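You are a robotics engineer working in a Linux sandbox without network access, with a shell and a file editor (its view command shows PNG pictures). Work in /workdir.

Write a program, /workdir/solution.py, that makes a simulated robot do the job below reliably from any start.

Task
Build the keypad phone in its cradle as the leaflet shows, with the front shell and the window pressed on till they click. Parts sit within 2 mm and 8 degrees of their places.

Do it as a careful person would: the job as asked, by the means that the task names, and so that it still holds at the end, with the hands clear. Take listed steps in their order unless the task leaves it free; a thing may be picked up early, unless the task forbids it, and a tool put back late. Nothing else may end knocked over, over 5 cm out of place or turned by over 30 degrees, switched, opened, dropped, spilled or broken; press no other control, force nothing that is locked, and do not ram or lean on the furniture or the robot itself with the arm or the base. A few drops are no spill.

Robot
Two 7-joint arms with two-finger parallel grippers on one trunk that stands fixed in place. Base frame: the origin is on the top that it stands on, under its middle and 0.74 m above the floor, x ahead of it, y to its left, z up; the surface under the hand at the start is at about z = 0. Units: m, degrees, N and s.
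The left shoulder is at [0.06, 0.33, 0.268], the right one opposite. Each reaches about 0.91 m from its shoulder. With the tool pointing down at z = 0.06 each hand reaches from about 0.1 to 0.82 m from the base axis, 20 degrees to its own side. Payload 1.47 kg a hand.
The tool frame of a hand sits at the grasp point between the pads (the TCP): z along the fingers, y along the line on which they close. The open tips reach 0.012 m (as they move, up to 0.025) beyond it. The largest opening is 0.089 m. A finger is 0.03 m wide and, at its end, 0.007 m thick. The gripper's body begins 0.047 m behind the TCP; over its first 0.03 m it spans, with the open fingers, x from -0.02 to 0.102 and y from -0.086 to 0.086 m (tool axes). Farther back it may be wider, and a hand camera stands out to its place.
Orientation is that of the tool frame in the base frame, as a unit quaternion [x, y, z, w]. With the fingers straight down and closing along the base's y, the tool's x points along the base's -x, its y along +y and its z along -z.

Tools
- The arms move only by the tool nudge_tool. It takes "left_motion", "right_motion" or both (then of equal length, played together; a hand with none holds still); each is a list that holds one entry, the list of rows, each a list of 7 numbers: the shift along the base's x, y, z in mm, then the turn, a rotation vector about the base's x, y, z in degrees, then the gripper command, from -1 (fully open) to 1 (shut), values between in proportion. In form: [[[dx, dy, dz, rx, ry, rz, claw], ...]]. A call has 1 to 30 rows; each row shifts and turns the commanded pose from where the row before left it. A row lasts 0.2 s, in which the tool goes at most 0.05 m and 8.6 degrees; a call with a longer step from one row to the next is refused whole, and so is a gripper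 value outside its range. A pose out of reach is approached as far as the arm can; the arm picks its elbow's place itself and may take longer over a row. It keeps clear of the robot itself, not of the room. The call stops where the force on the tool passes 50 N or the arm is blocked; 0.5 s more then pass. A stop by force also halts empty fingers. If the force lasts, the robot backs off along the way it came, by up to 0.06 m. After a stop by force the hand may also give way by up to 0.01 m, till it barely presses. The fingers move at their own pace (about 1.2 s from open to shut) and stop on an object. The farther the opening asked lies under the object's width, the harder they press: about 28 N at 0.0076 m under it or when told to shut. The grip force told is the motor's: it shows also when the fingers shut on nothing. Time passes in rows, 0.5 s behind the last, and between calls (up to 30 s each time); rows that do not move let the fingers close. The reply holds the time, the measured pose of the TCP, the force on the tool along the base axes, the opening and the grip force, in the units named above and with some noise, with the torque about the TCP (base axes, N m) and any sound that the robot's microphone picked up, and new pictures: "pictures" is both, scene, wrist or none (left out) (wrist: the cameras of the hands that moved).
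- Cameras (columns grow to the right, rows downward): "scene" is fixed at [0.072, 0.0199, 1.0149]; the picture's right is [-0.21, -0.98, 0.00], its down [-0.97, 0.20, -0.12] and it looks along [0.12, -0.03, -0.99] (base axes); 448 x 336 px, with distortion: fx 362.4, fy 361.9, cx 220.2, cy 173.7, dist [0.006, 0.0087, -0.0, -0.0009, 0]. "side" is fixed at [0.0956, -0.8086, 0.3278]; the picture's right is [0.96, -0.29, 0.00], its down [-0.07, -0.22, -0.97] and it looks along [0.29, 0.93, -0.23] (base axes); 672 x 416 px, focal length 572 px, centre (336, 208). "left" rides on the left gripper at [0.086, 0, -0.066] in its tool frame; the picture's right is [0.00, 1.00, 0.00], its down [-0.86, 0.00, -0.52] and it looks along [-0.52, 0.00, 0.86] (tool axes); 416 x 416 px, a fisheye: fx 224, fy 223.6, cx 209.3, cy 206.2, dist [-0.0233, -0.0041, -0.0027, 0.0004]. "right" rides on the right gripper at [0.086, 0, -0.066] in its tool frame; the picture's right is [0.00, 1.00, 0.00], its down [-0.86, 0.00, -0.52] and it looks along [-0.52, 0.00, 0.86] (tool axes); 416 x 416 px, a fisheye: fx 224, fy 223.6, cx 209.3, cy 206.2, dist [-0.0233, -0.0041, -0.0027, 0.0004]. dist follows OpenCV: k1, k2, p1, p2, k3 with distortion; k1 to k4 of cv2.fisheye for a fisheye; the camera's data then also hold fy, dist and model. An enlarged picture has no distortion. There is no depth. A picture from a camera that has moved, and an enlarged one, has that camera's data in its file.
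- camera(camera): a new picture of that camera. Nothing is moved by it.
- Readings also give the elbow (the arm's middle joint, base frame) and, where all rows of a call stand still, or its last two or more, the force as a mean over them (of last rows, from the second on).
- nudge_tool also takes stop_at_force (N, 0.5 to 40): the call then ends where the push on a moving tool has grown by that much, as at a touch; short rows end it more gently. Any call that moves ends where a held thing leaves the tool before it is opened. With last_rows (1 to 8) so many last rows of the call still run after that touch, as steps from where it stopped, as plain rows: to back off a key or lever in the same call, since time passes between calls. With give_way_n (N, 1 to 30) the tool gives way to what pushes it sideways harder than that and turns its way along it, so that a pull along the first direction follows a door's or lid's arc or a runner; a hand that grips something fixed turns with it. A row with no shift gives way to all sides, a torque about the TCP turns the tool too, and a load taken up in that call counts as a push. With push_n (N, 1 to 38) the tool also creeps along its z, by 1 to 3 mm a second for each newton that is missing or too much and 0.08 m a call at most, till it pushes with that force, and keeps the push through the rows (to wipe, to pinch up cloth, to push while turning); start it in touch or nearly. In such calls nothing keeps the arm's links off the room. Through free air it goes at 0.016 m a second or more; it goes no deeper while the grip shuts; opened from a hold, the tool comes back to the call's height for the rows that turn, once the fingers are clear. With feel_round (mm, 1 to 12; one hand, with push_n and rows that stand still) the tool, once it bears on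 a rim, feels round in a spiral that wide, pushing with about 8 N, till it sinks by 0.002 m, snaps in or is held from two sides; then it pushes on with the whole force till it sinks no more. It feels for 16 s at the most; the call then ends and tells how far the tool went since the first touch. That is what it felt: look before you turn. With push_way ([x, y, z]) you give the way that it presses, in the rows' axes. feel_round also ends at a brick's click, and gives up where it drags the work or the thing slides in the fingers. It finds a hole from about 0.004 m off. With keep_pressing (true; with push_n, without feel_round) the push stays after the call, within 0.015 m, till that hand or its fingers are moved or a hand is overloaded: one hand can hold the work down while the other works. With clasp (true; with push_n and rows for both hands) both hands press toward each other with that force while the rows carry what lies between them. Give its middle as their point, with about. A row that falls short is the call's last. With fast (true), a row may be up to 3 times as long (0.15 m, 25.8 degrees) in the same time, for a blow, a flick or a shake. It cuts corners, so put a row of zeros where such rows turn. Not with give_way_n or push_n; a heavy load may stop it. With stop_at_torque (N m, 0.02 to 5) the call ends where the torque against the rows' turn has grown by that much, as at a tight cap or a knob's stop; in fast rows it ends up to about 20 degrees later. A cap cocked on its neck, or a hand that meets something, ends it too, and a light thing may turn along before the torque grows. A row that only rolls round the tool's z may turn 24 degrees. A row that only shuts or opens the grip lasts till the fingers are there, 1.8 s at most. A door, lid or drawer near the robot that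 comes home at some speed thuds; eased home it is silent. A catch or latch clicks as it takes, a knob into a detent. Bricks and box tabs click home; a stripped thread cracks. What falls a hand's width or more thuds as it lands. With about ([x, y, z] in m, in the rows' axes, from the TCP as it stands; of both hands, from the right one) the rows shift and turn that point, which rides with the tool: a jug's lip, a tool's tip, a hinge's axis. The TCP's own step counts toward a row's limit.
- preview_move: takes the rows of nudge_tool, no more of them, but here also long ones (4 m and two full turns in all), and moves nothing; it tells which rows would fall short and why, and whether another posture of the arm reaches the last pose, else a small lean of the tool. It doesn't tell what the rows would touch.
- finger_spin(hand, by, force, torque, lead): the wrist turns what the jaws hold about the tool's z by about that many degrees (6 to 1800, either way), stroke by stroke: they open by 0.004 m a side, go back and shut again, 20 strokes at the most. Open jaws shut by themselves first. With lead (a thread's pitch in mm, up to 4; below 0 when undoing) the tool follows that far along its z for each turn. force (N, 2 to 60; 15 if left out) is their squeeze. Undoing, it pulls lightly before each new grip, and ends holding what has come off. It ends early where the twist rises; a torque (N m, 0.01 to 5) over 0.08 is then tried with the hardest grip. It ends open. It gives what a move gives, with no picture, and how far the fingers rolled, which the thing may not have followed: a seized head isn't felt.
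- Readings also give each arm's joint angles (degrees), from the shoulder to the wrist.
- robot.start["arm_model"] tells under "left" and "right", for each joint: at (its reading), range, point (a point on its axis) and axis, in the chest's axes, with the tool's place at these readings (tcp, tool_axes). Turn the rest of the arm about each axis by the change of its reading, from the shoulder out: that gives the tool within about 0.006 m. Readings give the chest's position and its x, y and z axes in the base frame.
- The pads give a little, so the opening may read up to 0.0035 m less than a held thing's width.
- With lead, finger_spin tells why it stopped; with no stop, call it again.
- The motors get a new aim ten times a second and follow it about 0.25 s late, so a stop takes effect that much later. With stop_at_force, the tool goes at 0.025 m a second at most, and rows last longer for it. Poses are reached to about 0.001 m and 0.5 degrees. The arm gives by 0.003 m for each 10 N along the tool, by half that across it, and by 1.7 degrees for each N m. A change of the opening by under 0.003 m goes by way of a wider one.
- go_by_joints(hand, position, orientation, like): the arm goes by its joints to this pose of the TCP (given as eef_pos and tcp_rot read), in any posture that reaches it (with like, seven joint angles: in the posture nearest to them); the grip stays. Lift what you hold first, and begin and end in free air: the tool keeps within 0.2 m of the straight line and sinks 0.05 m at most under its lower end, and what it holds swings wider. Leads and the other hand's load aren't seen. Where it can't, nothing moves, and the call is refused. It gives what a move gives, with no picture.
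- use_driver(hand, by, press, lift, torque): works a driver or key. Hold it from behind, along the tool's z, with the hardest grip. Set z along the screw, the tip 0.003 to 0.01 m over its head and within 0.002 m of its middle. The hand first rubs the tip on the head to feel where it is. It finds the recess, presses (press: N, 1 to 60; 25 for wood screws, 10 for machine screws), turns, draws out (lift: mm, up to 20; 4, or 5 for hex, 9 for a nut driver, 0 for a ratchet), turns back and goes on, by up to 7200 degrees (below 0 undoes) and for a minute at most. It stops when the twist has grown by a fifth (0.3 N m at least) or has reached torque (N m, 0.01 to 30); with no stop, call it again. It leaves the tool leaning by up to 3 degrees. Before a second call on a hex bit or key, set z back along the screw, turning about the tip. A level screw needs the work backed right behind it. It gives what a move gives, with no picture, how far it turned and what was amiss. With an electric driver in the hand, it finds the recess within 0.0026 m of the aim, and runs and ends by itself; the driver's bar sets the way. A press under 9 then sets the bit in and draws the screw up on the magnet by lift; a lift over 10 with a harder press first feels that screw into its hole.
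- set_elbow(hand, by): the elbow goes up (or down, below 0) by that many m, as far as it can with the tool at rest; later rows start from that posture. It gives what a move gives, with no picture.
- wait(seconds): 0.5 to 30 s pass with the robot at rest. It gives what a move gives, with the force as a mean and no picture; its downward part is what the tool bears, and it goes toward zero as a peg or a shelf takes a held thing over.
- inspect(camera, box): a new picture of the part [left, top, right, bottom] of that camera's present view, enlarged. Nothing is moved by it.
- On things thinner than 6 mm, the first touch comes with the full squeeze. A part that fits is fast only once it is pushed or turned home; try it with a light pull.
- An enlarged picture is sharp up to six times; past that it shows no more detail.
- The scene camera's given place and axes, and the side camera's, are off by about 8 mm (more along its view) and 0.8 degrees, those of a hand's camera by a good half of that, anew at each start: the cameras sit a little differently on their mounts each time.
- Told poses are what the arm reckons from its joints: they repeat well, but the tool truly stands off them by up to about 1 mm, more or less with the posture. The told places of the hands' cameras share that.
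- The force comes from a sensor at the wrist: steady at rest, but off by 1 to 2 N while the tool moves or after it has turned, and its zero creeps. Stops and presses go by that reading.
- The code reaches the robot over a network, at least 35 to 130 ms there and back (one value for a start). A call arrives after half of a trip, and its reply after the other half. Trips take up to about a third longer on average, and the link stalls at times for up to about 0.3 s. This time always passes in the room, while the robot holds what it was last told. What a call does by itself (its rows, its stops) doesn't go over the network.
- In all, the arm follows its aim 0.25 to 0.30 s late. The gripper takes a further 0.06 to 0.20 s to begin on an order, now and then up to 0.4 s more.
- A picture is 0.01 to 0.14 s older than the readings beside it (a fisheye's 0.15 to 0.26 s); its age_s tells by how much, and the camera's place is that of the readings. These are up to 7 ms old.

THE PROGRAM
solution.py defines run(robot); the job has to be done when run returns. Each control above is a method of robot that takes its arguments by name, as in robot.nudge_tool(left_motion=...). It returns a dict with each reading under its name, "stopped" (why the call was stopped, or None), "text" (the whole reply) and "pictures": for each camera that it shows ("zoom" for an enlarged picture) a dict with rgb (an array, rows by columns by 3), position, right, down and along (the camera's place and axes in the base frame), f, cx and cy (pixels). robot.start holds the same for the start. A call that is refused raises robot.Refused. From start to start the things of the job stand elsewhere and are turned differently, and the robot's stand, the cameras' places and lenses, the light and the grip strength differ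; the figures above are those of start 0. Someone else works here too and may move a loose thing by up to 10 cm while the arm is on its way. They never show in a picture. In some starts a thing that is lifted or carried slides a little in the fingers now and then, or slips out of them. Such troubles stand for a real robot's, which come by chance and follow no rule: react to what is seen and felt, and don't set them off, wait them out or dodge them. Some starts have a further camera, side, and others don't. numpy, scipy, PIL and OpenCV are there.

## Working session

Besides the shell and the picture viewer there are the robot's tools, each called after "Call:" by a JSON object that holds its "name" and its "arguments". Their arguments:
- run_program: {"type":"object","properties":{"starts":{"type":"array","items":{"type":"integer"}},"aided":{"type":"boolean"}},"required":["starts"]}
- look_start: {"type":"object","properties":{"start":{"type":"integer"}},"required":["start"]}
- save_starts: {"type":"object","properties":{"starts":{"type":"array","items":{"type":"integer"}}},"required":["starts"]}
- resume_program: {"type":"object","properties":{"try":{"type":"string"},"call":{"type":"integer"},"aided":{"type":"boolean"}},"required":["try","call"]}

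Start 0 reads:
t: 0.0
left_eef_pos: [0.4764, 0.2776, 0.2443]
left_tcp_rot: [0.0, 1.0, 0.0, 0.0]
left_ft_force: [0.0, 0.0, 0.0]
left_wrist_torque: [0.0, 0.0, 0.0]
left_opening: 0.0888
left_finger_force: 0.2
left_joint angles: [78.5, -25.0, -62.8, 124.1, -23.7, 69.6, -153.3]
left_elbow: [0.0861, 0.4389, 0.5442]
right_eef_pos: [0.3712, -0.125, 0.3351]
right_tcp_rot: [0.0, 1.0, 0.0, 0.0]
right_ft_force: [0.0, 0.0, 0.0]
right_wrist_torque: [0.0, 0.0, 0.0]
right_opening: 0.0888
right_finger_force: 0.1
right_joint angles: [61.6, -22.7, -22.8, 119.7, -8.7, 81.5, -138.3]
right_elbow: [0.045, -0.4002, 0.5568]
chest position: [-0.0001, -0.0001, 0.268]
chest axes: [[1.0, -0.0002, 0.0], [0.0002, 1.0, 0.0], [0.0, 0.0, 1.0]]
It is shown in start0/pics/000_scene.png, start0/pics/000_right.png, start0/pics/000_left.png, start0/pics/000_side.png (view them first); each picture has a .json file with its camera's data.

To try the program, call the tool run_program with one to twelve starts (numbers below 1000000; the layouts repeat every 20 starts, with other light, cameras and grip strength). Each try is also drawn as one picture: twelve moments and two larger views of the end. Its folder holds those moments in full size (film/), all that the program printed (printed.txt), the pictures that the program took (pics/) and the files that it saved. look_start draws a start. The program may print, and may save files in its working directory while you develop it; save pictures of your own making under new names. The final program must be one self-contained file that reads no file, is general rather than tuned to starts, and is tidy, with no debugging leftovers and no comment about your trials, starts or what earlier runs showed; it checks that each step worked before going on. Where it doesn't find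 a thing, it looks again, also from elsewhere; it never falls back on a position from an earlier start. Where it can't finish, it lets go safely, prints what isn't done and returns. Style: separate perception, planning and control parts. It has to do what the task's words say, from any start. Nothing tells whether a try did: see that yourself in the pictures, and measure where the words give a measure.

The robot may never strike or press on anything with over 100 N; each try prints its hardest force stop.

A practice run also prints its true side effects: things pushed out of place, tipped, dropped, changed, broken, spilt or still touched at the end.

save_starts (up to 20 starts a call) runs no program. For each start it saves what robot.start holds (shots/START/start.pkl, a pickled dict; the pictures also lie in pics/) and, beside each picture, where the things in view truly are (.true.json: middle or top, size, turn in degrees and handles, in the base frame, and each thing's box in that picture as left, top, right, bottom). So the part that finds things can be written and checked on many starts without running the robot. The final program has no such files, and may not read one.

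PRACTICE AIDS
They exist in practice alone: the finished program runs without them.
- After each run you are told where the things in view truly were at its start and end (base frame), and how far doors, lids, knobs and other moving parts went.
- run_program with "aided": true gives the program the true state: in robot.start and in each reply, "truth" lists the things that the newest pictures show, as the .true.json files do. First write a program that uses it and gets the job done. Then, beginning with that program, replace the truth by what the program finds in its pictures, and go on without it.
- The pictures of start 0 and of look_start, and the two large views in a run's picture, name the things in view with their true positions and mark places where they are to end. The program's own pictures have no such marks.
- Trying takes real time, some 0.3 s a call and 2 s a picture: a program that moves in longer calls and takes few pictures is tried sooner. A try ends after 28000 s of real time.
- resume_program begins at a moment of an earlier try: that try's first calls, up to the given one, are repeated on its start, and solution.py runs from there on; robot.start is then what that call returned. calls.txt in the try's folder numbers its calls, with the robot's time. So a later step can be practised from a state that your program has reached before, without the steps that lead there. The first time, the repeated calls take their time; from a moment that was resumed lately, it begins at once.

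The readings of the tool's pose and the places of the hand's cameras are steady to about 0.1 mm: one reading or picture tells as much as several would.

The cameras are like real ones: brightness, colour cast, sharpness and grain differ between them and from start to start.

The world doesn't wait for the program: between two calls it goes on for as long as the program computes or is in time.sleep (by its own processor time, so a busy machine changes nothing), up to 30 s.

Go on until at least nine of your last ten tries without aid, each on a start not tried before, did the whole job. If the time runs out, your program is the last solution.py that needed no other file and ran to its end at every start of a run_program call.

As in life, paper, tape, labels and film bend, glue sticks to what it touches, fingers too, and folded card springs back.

```bash
cd /workdir; ls -laR . | head -50; for f in start0/pics/*.json; do echo $f; cat $f; echo; done; nproc; free -g
```

```text
.:
total 16
drwxr-xr-x  4 agent agent 4096 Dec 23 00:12 .
drwxr-xr-x 22 root  root  4096 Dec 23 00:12 ..
drwxr-xr-x  2 agent agent 4096 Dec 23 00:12 pics
drwxr-xr-x  3 agent agent 4096 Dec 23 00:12 start0

./pics:
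total 8
drwxr-xr-x 2 agent agent 4096 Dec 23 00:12 .
drwxr-xr-x 4 agent agent 4096 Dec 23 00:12 ..

./start0:
total 12
drwxr-xr-x 3 agent agent 4096 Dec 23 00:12 .
drwxr-xr-x 4 agent agent 4096 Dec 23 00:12 ..
drwxr-xr-x 2 agent agent 4096 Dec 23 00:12 pics

./start0/pics:
total 1140
drwxr-xr-x 2 agent agent   4096 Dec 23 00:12 .
drwxr-xr-x 3 agent agent   4096 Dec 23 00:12 ..
-rw-r--r-- 1 agent agent    274 Jan  1  1970 000_left.json
-rw-r--r-- 1 agent agent 272102 Jan  1  1970 000_left.png
-rw-r--r-- 1 agent agent    272 Jan  1  1970 000_right.json
-rw-r--r-- 1 agent agent 263240 Jan  1  1970 000_right.png
-rw-r--r-- 1 agent agent    272 Jan  1  1970 000_scene.json
-rw-r--r-- 1 agent agent 210917 Jan  1  1970 000_scene.png
-rw-r--r-- 1 agent agent    196 Jan  1  1970 000_side.json
-rw-r--r-- 1 agent agent 387210 Jan  1  1970 000_side.png
start0/pics/000_left.json
{"position": [0.3895, 0.2769, 0.3095], "right": [0.0007, 1.0, 0.0003], "down": [0.8559, -0.0008, 0.5172], "along": [0.5172, -0.0001, -0.8559], "f": 224.0, "cx": 209.3, "cy": 206.2, "fy": 223.6, "dist": [-0.0233, -0.0041, -0.0027, 0.0004], "model": "fisheye", "age_s": 0.213}
start0/pics/000_right.json
{"position": [0.2842, -0.1255, 0.4014], "right": [0.0017, 1.0, -0.0], "down": [0.8564, -0.0014, 0.5163], "along": [0.5163, -0.001, -0.8564], "f": 224.0, "cx": 209.3, "cy": 206.2, "fy": 223.6, "dist": [-0.0233, -0.0041, -0.0027, 0.0004], "model": "fisheye", "age_s": 0.243}
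start0/pics/000_scene.json
{"position": [0.072, 0.0199, 1.0149], "right": [-0.2055, -0.9787, 0.0], "down": [-0.9711, 0.2039, -0.1242], "along": [0.1215, -0.0255, -0.9923], "f": 362.4, "cx": 220.2, "cy": 173.7, "fy": 361.9, "dist": [0.006, 0.0087, -0.0, -0.0009, 0], "model": "radial", "age_s": 0.11}
start0/pics/000_side.json
{"position": [0.0956, -0.8086, 0.3278], "right": [0.9556, -0.2946, 0.0], "down": [-0.0691, -0.224, -0.9721], "along": [0.2864, 0.929, -0.2344], "f": 571.5, "cx": 336.0, "cy": 208.0, "age_s": 0.06}
2
               total        used        free      shared  buff/cache   available
Mem:               3           0           3           0           0           3
Swap:              0           0           0
```

View /workdir/start0/pics/000_scene.png

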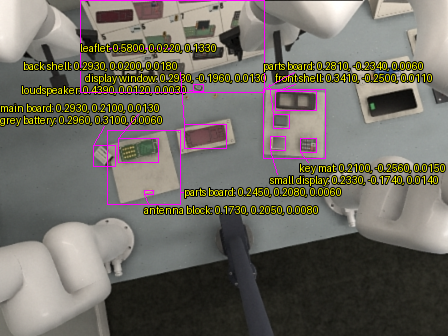

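View /workdir/start0/pics/000_right.png

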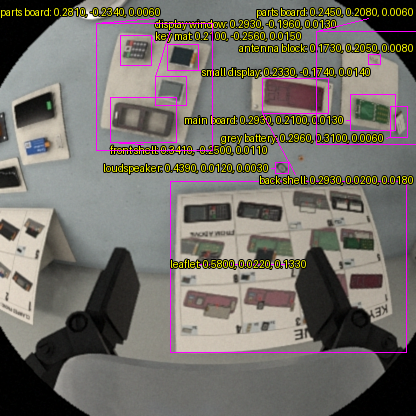

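View /workdir/start0/pics/000_left.png

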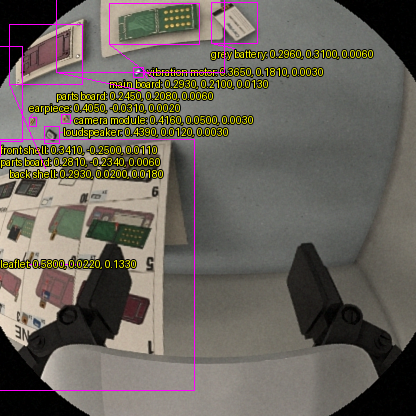

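View /workdir/start0/pics/000_side.png

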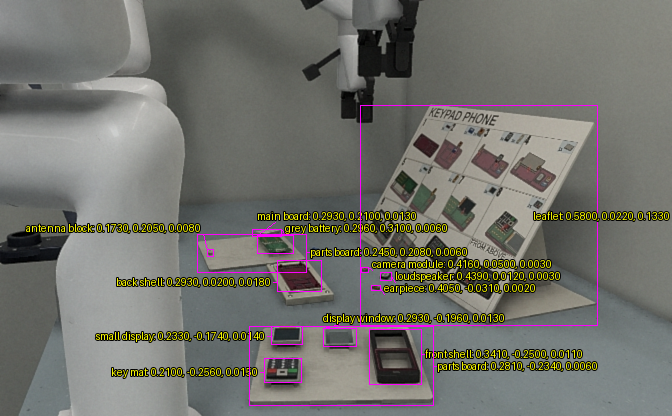

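Call:
{"name": "save_starts", "arguments": {"starts": [0,1,2,3,4,5,6,7,8,9,10,11,12,13,14,15,16,17,18,19]}}

```text
shots/0: start.pkl, pics/000_scene.true.json, pics/000_right.true.json, pics/000_left.true.json, pics/000_side.true.json
shots/1: start.pkl, pics/000_scene.true.json, pics/000_right.true.json, pics/000_left.true.json, pics/000_side.true.json
shots/2: start.pkl, pics/000_scene.true.json, pics/000_right.true.json, pics/000_left.true.json, pics/000_side.true.json
shots/3: start.pkl, pics/000_scene.true.json, pics/000_right.true.json, pics/000_left.true.json, pics/000_side.true.json
shots/4: start.pkl, pics/000_scene.true.json, pics/000_right.true.json, pics/000_left.true.json, pics/000_side.true.json
shots/5: start.pkl, pics/000_scene.true.json, pics/000_right.true.json, pics/000_left.true.json, pics/000_side.true.json
shots/6: start.pkl, pics/000_scene.true.json, pics/000_right.true.json, pics/000_left.true.json, pics/000_side.true.json
shots/7: start.pkl, pics/000_scene.true.json, pics/000_right.true.json, pics/000_left.true.json, pics/000_side.true.json
shots/8: start.pkl, pics/000_scene.true.json, pics/000_right.true.json, pics/000_left.true.json, pics/000_side.true.json
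shots/9: start.pkl, pics/000_scene.true.json, pics/000_right.true.json, pics/000_left.true.json, pics/000_side.true.json
shots/10: start.pkl, pics/000_scene.true.json, pics/000_right.true.json, pics/000_left.true.json, pics/000_side.true.json
shots/11: start.pkl, pics/000_scene.true.json, pics/000_right.true.json, pics/000_left.true.json, pics/000_side.true.json
shots/12: start.pkl, pics/000_scene.true.json, pics/000_right.true.json, pics/000_left.true.json, pics/000_side.true.json
shots/13: start.pkl, pics/000_scene.true.json, pics/000_right.true.json, pics/000_left.true.json, pics/000_side.true.json
shots/14: start.pkl, pics/000_scene.true.json, pics/000_right.true.json, pics/000_left.true.json, pics/000_side.true.json
shots/15: start.pkl, pics/000_scene.true.json, pics/000_right.true.json, pics/000_left.true.json, pics/000_side.true.json
shots/16: start.pkl, pics/000_scene.true.json, pics/000_right.true.json, pics/000_left.true.json, pics/000_side.true.json
shots/17: start.pkl, pics/000_scene.true.json, pics/000_right.true.json, pics/000_left.true.json, pics/000_side.true.json
shots/18: start.pkl, pics/000_scene.true.json, pics/000_right.true.json, pics/000_left.true.json, pics/000_side.true.json
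shots/19: start.pkl, pics/000_scene.true.json, pics/000_right.true.json, pics/000_left.true.json, pics/000_side.true.json
```

```bash
cd /workdir; ls shots/0/pics; for f in shots/0/pics/*.true.json; do echo $f; cat $f; echo; done; python3 -c "
import pickle
d=pickle.load(open('shots/0/start.pkl','rb'))
for k,v in d.items():
    if k=='pictures':
        for c,p in v.items(): print(c,{a:(b if a!='rgb' else b.shape) for a,b in p.items()})
    else: print(k,v)
"; python3 -c "import cv2,numpy,scipy,sys;print(cv2.__version__,numpy.__version__,scipy.__version__,sys.version)"; pip list 2>/dev/null
```

```text
000_left.json
000_left.png
000_left.true.json
000_right.json
000_right.png
000_right.true.json
000_scene.json
000_scene.png
000_scene.true.json
000_side.json
000_side.png
000_side.true.json
shots/0/pics/000_left.true.json
{"time_s": 0.0, "things": [{"name": "antenna block", "centre": [0.173, 0.205, 0.008], "size": [0.007, 0.022, 0.005], "yaw": -176.0, "tilt": 0, "foot_top_z": [0.005, 0.01]}, {"name": "loudspeaker", "centre": [0.439, 0.012, 0.003], "size": [0.014, 0.022, 0.005], "yaw": 139.0, "tilt": 0, "foot_top_z": [0.0, 0.005], "box": [44, 126, 59, 143]}, {"name": "camera module", "centre": [0.416, 0.05, 0.003], "size": [0.009, 0.009, 0.005], "yaw": -154.0, "tilt": 0, "foot_top_z": [0.0, 0.005], "box": [61, 114, 70, 123]}, {"name": "vibration motor", "centre": [0.365, 0.181, 0.003], "size": [0.013, 0.006, 0.005], "yaw": 127.0, "tilt": 0, "foot_top_z": [0.0, 0.005], "box": [133, 67, 143, 77]}, {"name": "grey battery", "centre": [0.296, 0.31, 0.006], "size": [0.053, 0.034, 0.005], "yaw": -142.0, "tilt": 7, "foot_top_z": [0.0, 0.012], "box": [211, 2, 257, 43]}, {"name": "main board", "centre": [0.293, 0.21, 0.013], "size": [0.106, 0.042, 0.002], "yaw": -87.0, "tilt": 0, "foot_top_z":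 [0.012, 0.015], "box": [109, 3, 199, 44]}, {"name": "key mat", "centre": [0.21, -0.256, 0.015], "size": [0.043, 0.037, 0.007], "yaw": -105.0, "tilt": 0, "foot_top_z": [0.012, 0.019]}, {"name": "small display", "centre": [0.233, -0.174, 0.014], "size": [0.041, 0.035, 0.004], "yaw": -105.0, "tilt": 0, "foot_top_z": [0.012, 0.016]}, {"name": "earpiece", "centre": [0.405, -0.031, 0.002], "size": [0.006, 0.014, 0.004], "yaw": -145.0, "tilt": 0, "foot_top_z": [0.0, 0.004], "box": [29, 117, 36, 126]}, {"name": "front shell", "centre": [0.341, -0.25, 0.011], "size": [0.112, 0.047, 0.011], "yaw": -105.0, "tilt": 0, "foot_top_z": [0.005, 0.016], "box": [-27, 100, -8, 134]}, {"name": "display window", "centre": [0.293, -0.196, 0.013], "size": [0.044, 0.038, 0.002], "yaw": -105.0, "tilt": 0, "foot_top_z": [0.012, 0.014]}, {"name": "leaflet", "centre": [0.58, 0.022, 0.133], "size": [0.42, 0.193, 0.265], "yaw": -86.0, "tilt": 0, "foot_top_z": [0.0, 0.265], "box": [-33, 139, 194, 390]}, {"name": "parts board", "centre": [0.245, 0.208, 0.006], "size": [0.17, 0.17, 0.012], "yaw": -87.0, "tilt": 0, "foot_top_z": [0.0, 0.012], "box": [56, -37, 224, 72]}, {"name": "parts board", "centre": [0.281, -0.234, 0.006], "size": [0.17, 0.19, 0.012], "yaw": -105.0, "tilt": 0, "foot_top_z": [0.0, 0.012], "box": [-28, 46, 22, 141]}, {"name": "back shell", "centre": [0.293, 0.02, 0.018], "size": [0.112, 0.047, 0.012], "yaw": -90.0, "tilt": 0, "foot_top_z": [0.012, 0.024], "box": [9, 24, 82, 84]}]}
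shots/0/pics/000_right.true.json
{"time_s": 0.0, "things": [{"name": "antenna block", "centre": [0.173, 0.205, 0.008], "size": [0.007, 0.022, 0.005], "yaw": -176.0, "tilt": 0, "foot_top_z": [0.005, 0.01], "box": [368, 54, 380, 64]}, {"name": "loudspeaker", "centre": [0.439, 0.012, 0.003], "size": [0.014, 0.022, 0.005], "yaw": 139.0, "tilt": 0, "foot_top_z": [0.0, 0.005], "box": [275, 162, 288, 173]}, {"name": "camera module", "centre": [0.416, 0.05, 0.003], "size": [0.009, 0.009, 0.005], "yaw": -154.0, "tilt": 0, "foot_top_z": [0.0, 0.005]}, {"name": "vibration motor", "centre": [0.365, 0.181, 0.003], "size": [0.013, 0.006, 0.005], "yaw": 127.0, "tilt": 0, "foot_top_z": [0.0, 0.005]}, {"name": "grey battery", "centre": [0.296, 0.31, 0.006], "size": [0.053, 0.034, 0.005], "yaw": -142.0, "tilt": 7, "foot_top_z": [0.0, 0.012], "box": [390, 106, 407, 137]}, {"name": "main board", "centre": [0.293, 0.21, 0.013], "size": [0.106, 0.042, 0.002], "yaw": -87.0, "tilt": 0, "foot_top_z": [0.012, 0.015], "box": [350, 94, 395, 130]}, {"name": "key mat", "centre": [0.21, -0.256, 0.015], "size": [0.043, 0.037, 0.007], "yaw": -105.0, "tilt": 0, "foot_top_z": [0.012, 0.019], "box": [120, 35, 151, 65]}, {"name": "small display", "centre": [0.233, -0.174, 0.014], "size": [0.041, 0.035, 0.004], "yaw": -105.0, "tilt": 0, "foot_top_z": [0.012, 0.016], "box": [167, 44, 198, 70]}, {"name": "earpiece", "centre": [0.405, -0.031, 0.002], "size": [0.006, 0.014, 0.004], "yaw": -145.0, "tilt": 0, "foot_top_z": [0.0, 0.004]}, {"name": "front shell", "centre": [0.341, -0.25, 0.011], "size": [0.112, 0.047, 0.011], "yaw": -105.0, "tilt": 0, "foot_top_z": [0.005, 0.016], "box": [110, 97, 176, 142]}, {"name": "display window", "centre": [0.293, -0.196, 0.013], "size": [0.044, 0.038, 0.002], "yaw": -105.0, "tilt":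 0, "foot_top_z": [0.012, 0.014], "box": [155, 76, 186, 105]}, {"name": "leaflet", "centre": [0.58, 0.022, 0.133], "size": [0.42, 0.193, 0.265], "yaw": -86.0, "tilt": 0, "foot_top_z": [0.0, 0.265], "box": [170, 181, 406, 352]}, {"name": "parts board", "centre": [0.245, 0.208, 0.006], "size": [0.17, 0.17, 0.012], "yaw": -87.0, "tilt": 0, "foot_top_z": [0.0, 0.012], "box": [316, 31, 420, 144]}, {"name": "parts board", "centre": [0.281, -0.234, 0.006], "size": [0.17, 0.19, 0.012], "yaw": -105.0, "tilt": 0, "foot_top_z": [0.0, 0.012], "box": [96, 23, 212, 150]}, {"name": "back shell", "centre": [0.293, 0.02, 0.018], "size": [0.112, 0.047, 0.012], "yaw": -90.0, "tilt": 0, "foot_top_z": [0.012, 0.024], "box": [262, 78, 328, 113]}]}
shots/0/pics/000_scene.true.json
{"time_s": 0.0, "things": [{"name": "antenna block", "centre": [0.173, 0.205, 0.008], "size": [0.007, 0.022, 0.005], "yaw": -176.0, "tilt": 0, "foot_top_z": [0.005, 0.01], "box": [144, 190, 153, 194]}, {"name": "loudspeaker", "centre": [0.439, 0.012, 0.003], "size": [0.014, 0.022, 0.005], "yaw": 139.0, "tilt": 0, "foot_top_z": [0.0, 0.005], "box": [193, 84, 203, 91]}, {"name": "camera module", "centre": [0.416, 0.05, 0.003], "size": [0.009, 0.009, 0.005], "yaw": -154.0, "tilt": 0, "foot_top_z": [0.0, 0.005]}, {"name": "vibration motor", "centre": [0.365, 0.181, 0.003], "size": [0.013, 0.006, 0.005], "yaw": 127.0, "tilt": 0, "foot_top_z": [0.0, 0.005]}, {"name": "grey battery", "centre": [0.296, 0.31, 0.006], "size": [0.053, 0.034, 0.005], "yaw": -142.0, "tilt": 7, "foot_top_z": [0.0, 0.012], "box": [93, 145, 115, 166]}, {"name": "main board", "centre": [0.293, 0.21, 0.013], "size": [0.106, 0.042, 0.002], "yaw": -87.0, "tilt": 0, "foot_top_z": [0.012, 0.015], "box": [118, 138, 158, 162]}, {"name": "key mat", "centre":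 [0.21, -0.256, 0.015], "size": [0.043, 0.037, 0.007], "yaw": -105.0, "tilt": 0, "foot_top_z": [0.012, 0.019], "box": [300, 138, 316, 152]}, {"name": "small display", "centre": [0.233, -0.174, 0.014], "size": [0.041, 0.035, 0.004], "yaw": -105.0, "tilt": 0, "foot_top_z": [0.012, 0.016], "box": [270, 136, 285, 150]}, {"name": "earpiece", "centre": [0.405, -0.031, 0.002], "size": [0.006, 0.014, 0.004], "yaw": -145.0, "tilt": 0, "foot_top_z": [0.0, 0.004]}, {"name": "front shell", "centre": [0.341, -0.25, 0.011], "size": [0.112, 0.047, 0.011], "yaw": -105.0, "tilt": 0, "foot_top_z": [0.005, 0.016], "box": [275, 91, 316, 110]}, {"name": "display window", "centre": [0.293, -0.196, 0.013], "size": [0.044, 0.038, 0.002], "yaw": -105.0, "tilt": 0, "foot_top_z": [0.012, 0.014], "box": [273, 114, 289, 128]}, {"name": "leaflet", "centre": [0.58, 0.022, 0.133], "size": [0.42, 0.193, 0.265], "yaw": -86.0, "tilt": 0, "foot_top_z": [0.0, 0.265], "box": [80, 0, 264, 92]}, {"name": "parts board", "centre": [0.245, 0.208, 0.006], "size": [0.17, 0.17, 0.012], "yaw": -87.0, "tilt": 0, "foot_top_z": [0.0, 0.012], "box": [107, 130, 180, 204]}, {"name": "parts board", "centre": [0.281, -0.234, 0.006], "size": [0.17, 0.19, 0.012], "yaw": -105.0, "tilt": 0, "foot_top_z": [0.0, 0.012], "box": [263, 89, 325, 158]}, {"name": "back shell", "centre": [0.293, 0.02, 0.018], "size": [0.112, 0.047, 0.012], "yaw": -90.0, "tilt": 0, "foot_top_z": [0.012, 0.024], "box": [184, 124, 226, 148]}]}
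shots/0/pics/000_side.true.json
{"time_s": 0.0, "things": [{"name": "antenna block", "centre": [0.173, 0.205, 0.008], "size": [0.007, 0.022, 0.005], "yaw": -176.0, "tilt": 0, "foot_top_z": [0.005, 0.01], "box": [207, 249, 213, 256]}, {"name": "loudspeaker", "centre": [0.439, 0.012, 0.003], "size": [0.014, 0.022, 0.005], "yaw": 139.0, "tilt": 0, "foot_top_z": [0.0, 0.005], "box": [380, 272, 391, 280]}, {"name": "camera module", "centre": [0.416, 0.05, 0.003], "size": [0.009, 0.009, 0.005], "yaw": -154.0, "tilt": 0, "foot_top_z": [0.0, 0.005], "box": [361, 267, 368, 272]}, {"name": "vibration motor", "centre": [0.365, 0.181, 0.003], "size": [0.013, 0.006, 0.005], "yaw": 127.0, "tilt": 0, "foot_top_z": [0.0, 0.005]}, {"name": "grey battery", "centre": [0.296, 0.31, 0.006], "size": [0.053, 0.034, 0.005], "yaw": -142.0, "tilt": 7, "foot_top_z": [0.0, 0.012], "box": [252, 229, 281, 236]}, {"name": "main board", "centre": [0.293, 0.21, 0.013], "size": [0.106, 0.042, 0.002], "yaw": -87.0, "tilt": 0, "foot_top_z": [0.012, 0.015], "box": [257, 235, 293, 253]}, {"name": "key mat", "centre": [0.21, -0.256, 0.015], "size": [0.043, 0.037, 0.007], "yaw": -105.0, "tilt": 0, "foot_top_z": [0.012, 0.019], "box": [264, 358, 301, 382]}, {"name": "small display", "centre": [0.233, -0.174, 0.014], "size": [0.041, 0.035, 0.004], "yaw": -105.0, "tilt": 0, "foot_top_z": [0.012, 0.016], "box": [271, 326, 302, 344]}, {"name": "earpiece", "centre": [0.405, -0.031, 0.002], "size": [0.006, 0.014, 0.004], "yaw": -145.0, "tilt": 0, "foot_top_z": [0.0, 0.004], "box": [371, 285, 380, 290]}, {"name": "front shell", "centre": [0.341, -0.25, 0.011], "size": [0.112, 0.047, 0.011], "yaw": -105.0, "tilt": 0, "foot_top_z": [0.005, 0.016], "box": [369, 329, 421, 384]}, {"name": "display window", "centre": [0.293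, -0.196, 0.013], "size": [0.044, 0.038, 0.002], "yaw": -105.0, "tilt": 0, "foot_top_z": [0.012, 0.014], "box": [323, 328, 356, 346]}, {"name": "leaflet", "centre": [0.58, 0.022, 0.133], "size": [0.42, 0.193, 0.265], "yaw": -86.0, "tilt": 0, "foot_top_z": [0.0, 0.265], "box": [360, 105, 597, 325]}, {"name": "parts board", "centre": [0.245, 0.208, 0.006], "size": [0.17, 0.17, 0.012], "yaw": -87.0, "tilt": 0, "foot_top_z": [0.0, 0.012], "box": [197, 234, 306, 272]}, {"name": "parts board", "centre": [0.281, -0.234, 0.006], "size": [0.17, 0.19, 0.012], "yaw": -105.0, "tilt": 0, "foot_top_z": [0.0, 0.012], "box": [249, 326, 433, 405]}, {"name": "back shell", "centre": [0.293, 0.02, 0.018], "size": [0.112, 0.047, 0.012], "yaw": -90.0, "tilt": 0, "foot_top_z": [0.012, 0.024], "box": [277, 260, 321, 291]}]}
stopped None
text t: 0.0
left_eef_pos: [0.4764, 0.2776, 0.2443]
left_tcp_rot: [0.0, 1.0, 0.0, 0.0]
left_ft_force: [0.0, 0.0, 0.0]
left_wrist_torque: [0.0, 0.0, 0.0]
left_opening: 0.0888
left_finger_force: 0.2
left_joint angles: [78.5, -25.0, -62.8, 124.1, -23.7, 69.6, -153.3]
left_elbow: [0.0861, 0.4389, 0.5442]
right_eef_pos: [0.3712, -0.125, 0.3351]
right_tcp_rot: [0.0, 1.0, 0.0, 0.0]
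right_ft_force: [0.0, 0.0, 0.0]
right_wrist_torque: [0.0, 0.0, 0.0]
right_opening: 0.0888
right_finger_force: 0.1
right_joint angles: [61.6, -22.7, -22.8, 119.7, -8.7, 81.5, -138.3]
right_elbow: [0.045, -0.4002, 0.5568]
chest position: [-0.0001, -0.0001, 0.268]
chest axes: [[1.0, -0.0002, 0.0], [0.0002, 1.0, 0.0], [0.0, 0.0, 1.0]]
t 0.0
left_eef_pos [0.4764, 0.2776, 0.2443]
left_tcp_rot [0.0, 1.0, 0.0, 0.0]
left_ft_force [0.0, 0.0, 0.0]
left_wrist_torque [0.0, 0.0, 0.0]
left_opening 0.0888
left_finger_force 0.2
left_joint angles [78.5, -25.0, -62.8, 124.1, -23.7, 69.6, -153.3]
left_elbow [0.0861, 0.4389, 0.5442]
right_eef_pos [0.3712, -0.125, 0.3351]
right_tcp_rot [0.0, 1.0, 0.0, 0.0]
right_ft_force [0.0, 0.0, 0.0]
right_wrist_torque [0.0, 0.0, 0.0]
right_opening 0.0888
right_finger_force 0.1
right_joint angles [61.6, -22.7, -22.8, 119.7, -8.7, 81.5, -138.3]
right_elbow [0.045, -0.4002, 0.5568]
chest position [-0.0001, -0.0001, 0.268]
chest axes [[1.0, -0.0002, 0.0], [0.0002, 1.0, 0.0], [0.0, 0.0, 1.0]]
scene {'position': array([0.072 , 0.0199, 1.0149]), 'right': array([-0.2055, -0.9787,  0.    ]), 'down': array([-0.9711,  0.2039, -0.1242]), 'along': array([ 0.1215, -0.0255, -0.9923]), 'f': 362.4, 'cx': 220.2, 'cy': 173.7, 'fy': 361.9, 'dist': array([ 0.006 ,  0.0087, -0.    , -0.0009,  0.    ]), 'model': 'radial', 'age_s': 0.11, 'rgb': (336, 448, 3)}
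right {'position': array([ 0.2842, -0.1255,  0.4014]), 'right': array([ 0.0017,  1.    , -0.    ]), 'down': array([ 0.8564, -0.0014,  0.5163]), 'along': array([ 0.5163, -0.001 , -0.8564]), 'f': 224.0, 'cx': 209.3, 'cy': 206.2, 'fy': 223.6, 'dist': array([-0.0233, -0.0041, -0.0027,  0.0004]), 'model': 'fisheye', 'age_s': 0.243, 'rgb': (416, 416, 3)}
left {'position': array([0.3895, 0.2769, 0.3095]), 'right': array([7.e-04, 1.e+00, 3.e-04]), 'down': array([ 8.559e-01, -8.000e-04,  5.172e-01]), 'along': array([ 5.172e-01, -1.000e-04, -8.559e-01]), 'f': 224.0, 'cx': 209.3, 'cy': 206.2, 'fy': 223.6, 'dist': array([-0.0233, -0.0041, -0.0027,  0.0004]), 'model': 'fisheye', 'age_s': 0.213, 'rgb': (416, 416, 3)}
side {'position': array([ 0.0956, -0.8086,  0.3278]), 'right': array([ 0.9556, -0.2946,  0.    ]), 'down': array([-0.0691, -0.224 , -0.9721]), 'along': array([ 0.2864,  0.929 , -0.2344]), 'f': 571.5, 'cx': 336.0, 'cy': 208.0, 'age_s': 0.06, 'rgb': (416, 672, 3)}
arm_model {'left': {'at': [78.5, -25.0, -62.83, 124.05, -23.67, 69.63, -153.29], 'range': [[-175.0, 175.0], [-116.0, 118.0], [-175.0, 175.0], [-3.0, 181.0], [-175.0, 175.0], [-95.0, 178.0], [-175.0, 175.0]], 'point': [[0.06, 0.33, 0.0], [0.06, 0.33, 0.0], [0.0353, 0.4513, 0.2656], [0.0854, 0.4393, 0.2757], [0.4084, 0.3118, 0.2232], [0.4084, 0.3118, 0.2232], [0.4763, 0.2777, 0.1263]], 'axis': [[0.0, 0.0, -1.0], [0.9799, 0.1994, 0.0], [0.0842, -0.4141, -0.9063], [0.2868, 0.8812, -0.3759], [-0.8378, 0.421, 0.3476], [0.4492, 0.8934, 0.0006], [-0.0007, -0.0003, 1.0]], 'slides': [False, False, False, False, False, False, False], 'tcp': [0.4765, 0.2778, -0.0235], 'tool_axes': [[-1.0, -0.0003, -0.0007], [-0.0003, 1.0, 0.0003], [0.0007, 0.0003, -1.0]]}, 'right': {'at': [61.63, -22.66, -22.8, 119.66, -8.66, 81.49, -138.26],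 'range': [[-175.0, 175.0], [-116.0, 118.0], [-175.0, 175.0], [-3.0, 181.0], [-175.0, 175.0], [-95.0, 178.0], [-175.0, 175.0]], 'point': [[0.06, -0.33, 0.0], [0.06, -0.33, 0.0], [0.0064, -0.4293, 0.2704], [0.0455, -0.3997, 0.2891], [0.3145, -0.1754, 0.3141], [0.3145, -0.1754, 0.3141], [0.3713, -0.1248, 0.2171]], 'axis': [[0.0, 0.0, 1.0], [-0.8799, 0.4752, 0.0], [-0.1831, -0.339, 0.9228], [-0.6412, 0.7527, 0.1493], [0.7381, 0.6582, -0.1481], [-0.6655, 0.7464, 0.0003], [-0.0002, 0.0002, -1.0]], 'slides': [False, False, False, False, False, False, False], 'tcp': [0.3712, -0.1248, 0.0673], 'tool_axes': [[-1.0, 0.0004, 0.0002], [0.0004, 1.0, 0.0002], [-0.0002, 0.0002, -1.0]]}}
4.12.0 2.3.5 1.16.1 3.13.15 (main, Aug  5 2026, 12:25:43) [GCC 15.3.0]
```

```bash
cd /workdir; mkdir -p dev v; cat > dev/summ.py <<'E'
import json,pickle,sys,glob
for s in range(20):
    t=json.load(open(f'shots/{s}/pics/000_scene.true.json'))['things']
    d=pickle.load(open(f'shots/{s}/start.pkl','rb'))
    print('---',s,d['left_eef_pos'],d['right_eef_pos'],d['pictures']['scene']['position'],list(d['pictures']), d['chest position'])
    for o in t: print('   %-18s'%o['name'],o['centre'],o['size'],o['yaw'],o['tilt'],o['foot_top_z'], {k:v for k,v in o.items() if k not in('name','centre','size','yaw','tilt','foot_top_z','box')} or '')
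E
python3 dev/summ.py | head -150
python3 - <<'E'
import pickle,numpy as np,cv2
ims=[pickle.load(open(f'/workdir/shots/{s}/start.pkl','rb'))['pictures']['scene']['rgb'] for s in range(20)]
for k in range(2):
    sub=ims[k*12:(k+1)*12]
    while len(sub)<12: sub.append(ims[0]*0)
    m=np.vstack([np.hstack(sub[i*4:i*4+4]) for i in range(3)])
    cv2.imwrite(f'/workdir/v/scenes{k}.png',m[...,::-1])
E
```

```text
--- 0 [0.4764, 0.2776, 0.2443] [0.3712, -0.125, 0.3351] [0.072  0.0199 1.0149] ['scene', 'right', 'left', 'side'] [-0.0001, -0.0001, 0.268]
   antenna block      [0.173, 0.205, 0.008] [0.007, 0.022, 0.005] -176.0 0 [0.005, 0.01] 
   loudspeaker        [0.439, 0.012, 0.003] [0.014, 0.022, 0.005] 139.0 0 [0.0, 0.005] 
   camera module      [0.416, 0.05, 0.003] [0.009, 0.009, 0.005] -154.0 0 [0.0, 0.005] 
   vibration motor    [0.365, 0.181, 0.003] [0.013, 0.006, 0.005] 127.0 0 [0.0, 0.005] 
   grey battery       [0.296, 0.31, 0.006] [0.053, 0.034, 0.005] -142.0 7 [0.0, 0.012] 
   main board         [0.293, 0.21, 0.013] [0.106, 0.042, 0.002] -87.0 0 [0.012, 0.015] 
   key mat            [0.21, -0.256, 0.015] [0.043, 0.037, 0.007] -105.0 0 [0.012, 0.019] 
   small display      [0.233, -0.174, 0.014] [0.041, 0.035, 0.004] -105.0 0 [0.012, 0.016] 
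   earpiece           [0.405, -0.031, 0.002] [0.006, 0.014, 0.004] -145.0 0 [0.0, 0.004] 
   front shell        [0.341, -0.25, 0.011] [0.112, 0.047, 0.011] -105.0 0 [0.005, 0.016] 
   display window     [0.293, -0.196, 0.013] [0.044, 0.038, 0.002] -105.0 0 [0.012, 0.014] 
   leaflet            [0.58, 0.022, 0.133] [0.42, 0.193, 0.265] -86.0 0 [0.0, 0.265] 
   parts board        [0.245, 0.208, 0.006] [0.17, 0.17, 0.012] -87.0 0 [0.0, 0.012] 
   parts board        [0.281, -0.234, 0.006] [0.17, 0.19, 0.012] -105.0 0 [0.0, 0.012] 
   back shell         [0.293, 0.02, 0.018] [0.112, 0.047, 0.012] -90.0 0 [0.012, 0.024] 
--- 1 [0.4453, 0.1263, 0.2602] [0.404, -0.2255, 0.2639] [-0.0014 -0.0546  1.0076] ['scene', 'right', 'left', 'side'] [-0.0001, -0.0002, 0.268]
   antenna block      [0.277, 0.154, 0.008] [0.007, 0.022, 0.005] -112.0 0 [0.005, 0.01] 
   loudspeaker        [0.303, -0.171, 0.003] [0.014, 0.022, 0.005] 43.0 0 [0.0, 0.005] 
   camera module      [0.389, -0.054, 0.003] [0.009, 0.009, 0.005] 100.0 0 [0.0, 0.005] 
   vibration motor    [0.32, 0.148, 0.008] [0.013, 0.006, 0.005] -41.0 0 [0.005, 0.01] 
   grey battery       [0.188, 0.224, 0.003] [0.053, 0.034, 0.005] 58.0 0 [0.0, 0.005] 
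   main board         [0.389, 0.13, 0.013] [0.106, 0.042, 0.002] -95.0 0 [0.012, 0.015] 
   key mat            [0.341, -0.337, 0.015] [0.043, 0.037, 0.007] -97.0 0 [0.012, 0.019] 
   small display      [0.352, -0.253, 0.014] [0.041, 0.035, 0.004] -97.0 0 [0.012, 0.016] 
   earpiece           [0.292, 0.003, 0.002] [0.006, 0.014, 0.004] -114.0 0 [0.0, 0.004] 
   front shell        [0.47, -0.313, 0.011] [0.112, 0.047, 0.011] -97.0 0 [0.005, 0.016] 
   display window     [0.414, -0.266, 0.013] [0.044, 0.038, 0.002] -97.0 0 [0.012, 0.014] 
   leaflet            [0.55, 0.04, 0.133] [0.42, 0.193, 0.265] -91.0 0 [0.0, 0.265] 
   parts board        [0.408, -0.306, 0.006] [0.17, 0.19, 0.012] -97.0 0 [0.0, 0.012] 
   parts board        [0.341, 0.134, 0.006] [0.17, 0.17, 0.012] -95.0 0 [0.0, 0.012] 
   back shell         [0.293, -0.08, 0.018] [0.112, 0.047, 0.012] -90.0 0 [0.012, 0.024] 
   connector bracket  [0.365, -0.549, 0.007] [0.014, 0.03, 0.004] -90.0 0 [0.005, 0.009] 
--- 2 [0.3765, 0.2692, 0.3032] [0.3779, -0.1005, 0.3077] [0.0519 0.2224 0.9829] ['scene', 'right', 'left', 'side'] [-0.0001, 0.0001, 0.268]
   antenna block      [0.212, 0.087, 0.003] [0.007, 0.022, 0.005] 8.0 0 [0.0, 0.005] 
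   loudspeaker        [0.415, 0.213, 0.003] [0.014, 0.022, 0.005] 120.0 0 [0.0, 0.005] 
   camera module      [0.311, 0.231, 0.003] [0.009, 0.009, 0.005] -140.0 0 [0.0, 0.005] 
   vibration motor    [0.348, 0.01, 0.003] [0.013, 0.006, 0.005] -134.0 0 [0.0, 0.005] 
   grey battery       [0.219, 0.152, 0.003] [0.053, 0.034, 0.005] 95.0 0 [0.0, 0.005] 
   main board         [0.292, 0.37, 0.013] [0.106, 0.042, 0.002] -78.0 0 [0.012, 0.015] 
   key mat            [0.258, -0.193, 0.015] [0.043, 0.037, 0.007] -65.0 0 [0.012, 0.019] 
   small display      [0.222, -0.116, 0.014] [0.041, 0.035, 0.004] -65.0 0 [0.012, 0.016] 
   earpiece           [0.233, 0.04, 0.002] [0.006, 0.014, 0.004] 60.0 0 [0.0, 0.004] 
   front shell        [0.355, -0.105, 0.011] [0.112, 0.047, 0.011] -65.0 0 [0.005, 0.016] 
   display window     [0.282, -0.094, 0.013] [0.044, 0.038, 0.002] -65.0 0 [0.012, 0.014] 
   parts board        [0.297, -0.131, 0.006] [0.17, 0.19, 0.012] -65.0 0 [0.0, 0.012] 
   leaflet            [0.559, 0.106, 0.133] [0.42, 0.193, 0.265] -85.0 0 [0.0, 0.265] 
   back shell         [0.293, 0.12, 0.018] [0.112, 0.047, 0.012] -90.0 0 [0.012, 0.024] 
   parts board        [0.245, 0.36, 0.006] [0.17, 0.17, 0.012] -78.0 0 [0.0, 0.012] 
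   connector bracket  [0.365, -0.349, 0.007] [0.014, 0.03, 0.004] -90.0 0 [0.005, 0.009] 
--- 3 [0.4154, 0.4462, 0.2537] [0.3843, 0.0758, 0.3301] [ 0.5483 -0.5794  0.3957] ['scene', 'right', 'left', 'side'] [-0.0001, 0.0001, 0.2681]
   antenna block      [0.239, 0.449, 0.003] [0.007, 0.022, 0.005] 32.0 0 [0.0, 0.005] 
   loudspeaker        [0.144, 0.179, 0.003] [0.014, 0.022, 0.005] 101.0 0 [0.0, 0.005] 
   camera module      [0.371, 0.441, 0.003] [0.009, 0.009, 0.005] -105.0 0 [0.0, 0.005] 
   vibration motor    [0.174, 0.11, 0.003] [0.013, 0.006, 0.005] -96.0 0 [0.0, 0.005] 
   grey battery       [0.187, 0.48, 0.003] [0.053, 0.034, 0.005] -82.0 0 [0.0, 0.005] 
   main board         [0.291, 0.305, 0.013] [0.106, 0.042, 0.002] -93.0 0 [0.012, 0.015] 
   key mat            [0.228, -0.124, 0.015] [0.043, 0.037, 0.007] -98.0 0 [0.012, 0.019] 
   small display      [0.239, -0.039, 0.014] [0.041, 0.035, 0.004] -98.0 0 [0.012, 0.016] 
   earpiece           [0.376, 0.069, 0.002] [0.006, 0.014, 0.004] 161.0 0 [0.0, 0.004] 
   front shell        [0.357, -0.101, 0.011] [0.112, 0.047, 0.011] -98.0 0 [0.005, 0.016] 
   display window     [0.302, -0.053, 0.013] [0.044, 0.038, 0.002] -98.0 0 [0.012, 0.014] 
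   leaflet            [0.531, 0.198, 0.133] [0.42, 0.193, 0.265] -87.0 0 [0.0, 0.265] 
   parts board        [0.244, 0.308, 0.006] [0.17, 0.17, 0.012] -93.0 0 [0.0, 0.012] 
   back shell         [0.243, 0.12, 0.018] [0.112, 0.047, 0.012] -90.0 0 [0.012, 0.024] 
   parts board        [0.295, -0.093, 0.006] [0.17, 0.19, 0.012] -98.0 0 [0.0, 0.012] 
--- 4 [0.4166, 0.2013, 0.2696] [0.3661, -0.1387, 0.3136] [0.0376 0.1058 1.0831] ['scene', 'right', 'left', 'side'] [0.0001, 0.0001, 0.268]
   antenna block      [0.061, 0.129, 0.003] [0.007, 0.022, 0.005] 145.0 0 [0.0, 0.005] 
   loudspeaker        [0.2, 0.303, 0.003] [0.014, 0.022, 0.005] -45.0 0 [0.0, 0.005] 
   camera module      [0.213, 0.193, 0.003] [0.009, 0.009, 0.005] 42.0 0 [0.0, 0.005] 
   vibration motor    [0.249, 0.349, 0.003] [0.013, 0.006, 0.005] -50.0 0 [0.0, 0.005] 
   grey battery       [0.331, 0.245, 0.008] [0.053, 0.034, 0.005] 98.0 0 [0.005, 0.01] 
   main board         [0.432, 0.241, 0.013] [0.106, 0.042, 0.002] -91.0 0 [0.012, 0.015] 
   key mat            [0.294, -0.24, 0.015] [0.043, 0.037, 0.007] -100.0 0 [0.012, 0.019] 
   small display      [0.309, -0.156, 0.014] [0.041, 0.035, 0.004] -100.0 0 [0.012, 0.016] 
   front shell        [0.424, -0.223, 0.011] [0.112, 0.047, 0.011] -100.0 0 [0.005, 0.016] 
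   display window     [0.371, -0.173, 0.013] [0.044, 0.038, 0.002] -100.0 0 [0.012, 0.014] 
   parts board        [0.384, 0.242, 0.006] [0.17, 0.17, 0.012] -91.0 0 [0.0, 0.012] 
   leaflet            [0.593, 0.01, 0.133] [0.42, 0.193, 0.265] -91.0 0 [0.0, 0.265] 
   parts board        [0.362, -0.212, 0.006] [0.17, 0.19, 0.012] -100.0 0 [0.0, 0.012] 
   back shell         [0.293, 0.02, 0.018] [0.112, 0.047, 0.012] -90.0 0 [0.012, 0.024] 
   connector bracket  [0.365, -0.449, 0.007] [0.014, 0.03, 0.004] -90.0 0 [0.005, 0.009] 
--- 5 [0.4217, 0.1905, 0.2686] [0.4319, -0.1667, 0.271] [-0.0023 -0.1764  0.9687] ['scene', 'right', 'left', 'side'] [-0.0001, -0.0, 0.2679]
   antenna block      [0.252, 0.237, 0.008] [0.007, 0.022, 0.005] 3.0 0 [0.005, 0.01] 
   loudspeaker        [0.298, 0.182, 0.007] [0.014, 0.022, 0.005] -154.0 25 [0.0, 0.014] 
   camera module      [0.195, 0.271, 0.008] [0.009, 0.009, 0.005] -169.0 0 [0.005, 0.01] 
   vibration motor    [0.143, 0.05, 0.003] [0.013, 0.006, 0.005] 168.0 0 [0.0, 0.005] 
   grey battery       [0.379, -0.018, 0.003] [0.053, 0.034, 0.005] -160.0 0 [0.0, 0.005] 
   main board         [0.316, 0.287, 0.013] [0.106, 0.042, 0.002] -64.0 0 [0.012, 0.015] 
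   key mat            [0.304, -0.297, 0.015] [0.043, 0.037, 0.007] -58.0 0 [0.012, 0.019] 
   small display      [0.259, -0.225, 0.014] [0.041, 0.035, 0.004] -58.0 0 [0.012, 0.016] 
   earpiece           [0.153, 0.021, 0.002] [0.006, 0.014, 0.004] -67.0 0 [0.0, 0.004] 
   front shell        [0.389, -0.197, 0.011] [0.112, 0.047, 0.011] -58.0 0 [0.005, 0.016] 
   display window     [0.316, -0.195, 0.013] [0.044, 0.038, 0.002] -58.0 0 [0.012, 0.014] 
   leaflet            [0.611, -0.035, 0.133] [0.42, 0.193, 0.265] -83.0 0 [0.0, 0.265] 
   parts board        [0.335, -0.23, 0.006] [0.17, 0.19, 0.012] -58.0 0 [0.0, 0.012] 
   parts board        [0.272, 0.266, 0.006] [0.17, 0.17, 0.012] -64.0 0 [0.0, 0.012] 
   back shell         [0.293, 0.02, 0.018] [0.112, 0.047, 0.012] -90.0 0 [0.012, 0.024] 
   connector bracket  [0.365, -0.449, 0.007] [0.014, 0.03, 0.004] -90.0 0 [0.005, 0.009] 
--- 6 [0.4266, 0.1811, 0.2817] [0.4056, -0.2236, 0.2697] [0.0503 0.0364 0.9871] ['scene', 'right', 'left', 'side'] [0.0, 0.0, 0.2679]
   antenna block      [0.344, 0.078, 0.003] [0.007, 0.022, 0.005] 51.0 0 [0.0, 0.005] 
   loudspeaker        [0.269, 0.337, 0.008] [0.014, 0.022, 0.005] -36.0 0 [0.005, 0.01] 
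   camera module      [0.297, 0.199, 0.008] [0.009, 0.009, 0.005] 165.0 0 [0.005, 0.01] 
   vibration motor    [0.372, 0.019, 0.003] [0.013, 0.006, 0.005] 51.0 0 [0.0, 0.005] 
   grey battery       [0.178, -0.004, 0.003] [0.053, 0.034, 0.005] 87.0 0 [0.0, 0.005] 
   main board         [0.321, 0.266, 0.013] [0.106, 0.042, 0.002] -73.0 0 [0.012, 0.015] 
   key mat            [0.149, -0.205, 0.015] [0.043, 0.037, 0.007] -103.0 0 [0.012, 0.019] 
   small display      [0.168, -0.122, 0.014] [0.041, 0.035, 0.004] -103.0 0 [0.012, 0.016] 
   earpiece           [0.21, -0.085, 0.005] [0.006, 0.014, 0.004] 3.0 24 [0.0, 0.01] 
   front shell        [0.28, -0.193, 0.011] [0.112, 0.047, 0.011] -103.0 0 [0.005, 0.016] 
   display window     [0.229, -0.141, 0.013] [0.044, 0.038, 0.002] -103.0 0 [0.012, 0.014] 
   leaflet            [0.571, -0.02, 0.133] [0.42, 0.193, 0.265] -96.0 0 [0.0, 0.265] 
   parts board        [0.275, 0.252, 0.006] [0.17, 0.17, 0.012] -73.0 0 [0.0, 0.012] 
   parts board        [0.218, -0.18, 0.006] [0.17, 0.19, 0.012] -103.0 0 [0.0, 0.012] 
   back shell         [0.293, 0.02, 0.018] [0.112, 0.047, 0.012] -90.0 0 [0.012, 0.024] 
   connector bracket  [0.365, -0.449, 0.007] [0.014, 0.03, 0.004] -90.0 0 [0.005, 0.009] 
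--- 7 [0.5473, 0.0235, 0.2676] [0.4395, -0.3582, 0.2452] [-0.0265 -0.2968  0.9804] ['scene', 'right', 'left', 'side'] [0.0002, 0.0001, 0.2679]
   antenna block      [0.108, 0.02, 0.003] [0.007, 0.022, 0.005] 41.0 0 [0.0, 0.005] 
   loudspeaker        [0.337, 0.207, 0.008] [0.014, 0.022, 0.005] 124.0 0 [0.005, 0.01] 
   camera module      [0.333, 0.309, 0.003] [0.009, 0.009, 0.005] 33.0 0 [0.0, 0.005] 
   grey battery       [0.377, -0.082, 0.003] [0.053, 0.034, 0.005] 136.0 0 [0.0, 0.005] 
   main board         [0.348, 0.14, 0.013] [0.106, 0.042, 0.002] -91.0 0 [0.012, 0.015] 
   key mat            [0.25, -0.391, 0.015] [0.043, 0.037, 0.007] -65.0 0 [0.012, 0.019] 
   small display      [0.214, -0.314, 0.014] [0.041, 0.035, 0.004] -65.0 0 [0.012, 0.016] 
   earpiece           [0.174, -0.059, 0.002] [0.006, 0.014, 0.004] -46.0 0 [0.0, 0.004] 
   front shell        [0.346, -0.303, 0.011] [0.112, 0.047, 0.011] -65.0 0 [0.005, 0.016] 
   display window     [0.274, -0.292, 0.013] [0.044, 0.038, 0.002] -65.0 0 [0.012, 0.014] 
   leaflet            [0.559, -0.121, 0.133] [0.42, 0.193, 0.265] -89.0 0 [0.0, 0.265] 
   parts board        [0.289, -0.329, 0.006] [0.17, 0.19, 0.012] -65.0 0 [0.0, 0.012] 
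   connector bracket  [0.315, -0.549, 0.007] [0.014, 0.03, 0.004] -90.0 0 [0.005, 0.009] 
   new battery        [0.315, -0.617, 0.014] [0.085, 0.034, 0.004] -90.0 0 [0.012, 0.016] 
   parts board        [0.3, 0.141, 0.006] [0.17, 0.17, 0.012] -91.0 0 [0.0, 0.012] 
   parts board        [0.273, -0.615, 0.006] [0.17, 0.17, 0.012] -90.0 0 [0.0, 0.012] 
--- 8 [0.394, 0.3316, 0.3089] [0.3897, -0.0391, 0.309] [0.1209 0.2578 0.9668] ['scene', 'right', 'left', 'side'] [-0.0, -0.0, 0.2677]
   antenna block      [0.194, 0.1, 0.003] [0.007, 0.022, 0.005] -20.0 0 [0.0, 0.005] 
   loudspeaker        [0.248, 0.158, 0.003] [0.014, 0.022, 0.005] -1.0 0 [0.0, 0.005] 
   camera module      [0.422, 0.085, 0.003] [0.009, 0.009, 0.005] -170.0 0 [0.0, 0.005] 
   vibration motor    [0.447, -0.064, 0.003] [0.013, 0.006, 0.005] 135.0 0 [0.0, 0.005] 
   grey battery       [0.249, 0.227, 0.006] [0.053, 0.034, 0.005] -83.0 6 [0.0, 0.011] 
   main board         [0.359, 0.36, 0.013] [0.106, 0.042, 0.002] -75.0 0 [0.012, 0.015] 
   key mat            [0.247, -0.133, 0.015] [0.043, 0.037, 0.007] -82.0 0 [0.012, 0.019] 
   small display      [0.236, -0.049, 0.014] [0.041, 0.035, 0.004] -82.0 0 [0.012, 0.016] 
   front shell        [0.366, -0.077, 0.011] [0.112, 0.047, 0.011] -82.0 0 [0.005, 0.016] 
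   display window     [0.3, -0.045, 0.013] [0.044, 0.038, 0.002] -82.0 0 [0.012, 0.014] 
   parts board        [0.312, 0.348, 0.006] [0.17, 0.17, 0.012] -75.0 0 [0.0, 0.012] 
   parts board        [0.303, -0.085, 0.006] [0.17, 0.19, 0.012] -82.0 0 [0.0, 0.012] 
   leaflet            [0.605, 0.073, 0.133] [0.42, 0.193, 0.265] -93.0 0 [0.0, 0.265] 
   back shell         [0.293, 0.12, 0.018] [0.112, 0.047, 0.012] -90.0 0 [0.012, 0.024] 
   connector bracket  [0.365, -0.349, 0.007] [0.014, 0.03, 0.004] -90.0 0 [0.005, 0.009] 
--- 9 [0.4226, 0.1885, 0.2906] [0.3704, -0.1269, 0.3389] [-0.1046  0.0155  1.3003] ['scene', 'right', 'left', 'side'] [-0.0001, 0.0, 0.2681]Traceback (most recent call last):
  File "/workdir/dev/summ.py", line 5, in <module>
    print('---',s,d['left_eef_pos'],d['right_eef_pos'],d['pictures']['scene']['position'],list(d['pictures']), d['chest position'])
    ~~~~~^^^^^^^^^^^^^^^^^^^^^^^^^^^^^^^^^^^^^^^^^^^^^^^^^^^^^^^^^^^^^^^^^^^^^^^^^^^^^^^^^^^^^^^^^^^^^^^^^^^^^^^^^^^^^^^^^^^^^^^^^^
BrokenPipeError: [Errno 32] Broken pipe
```

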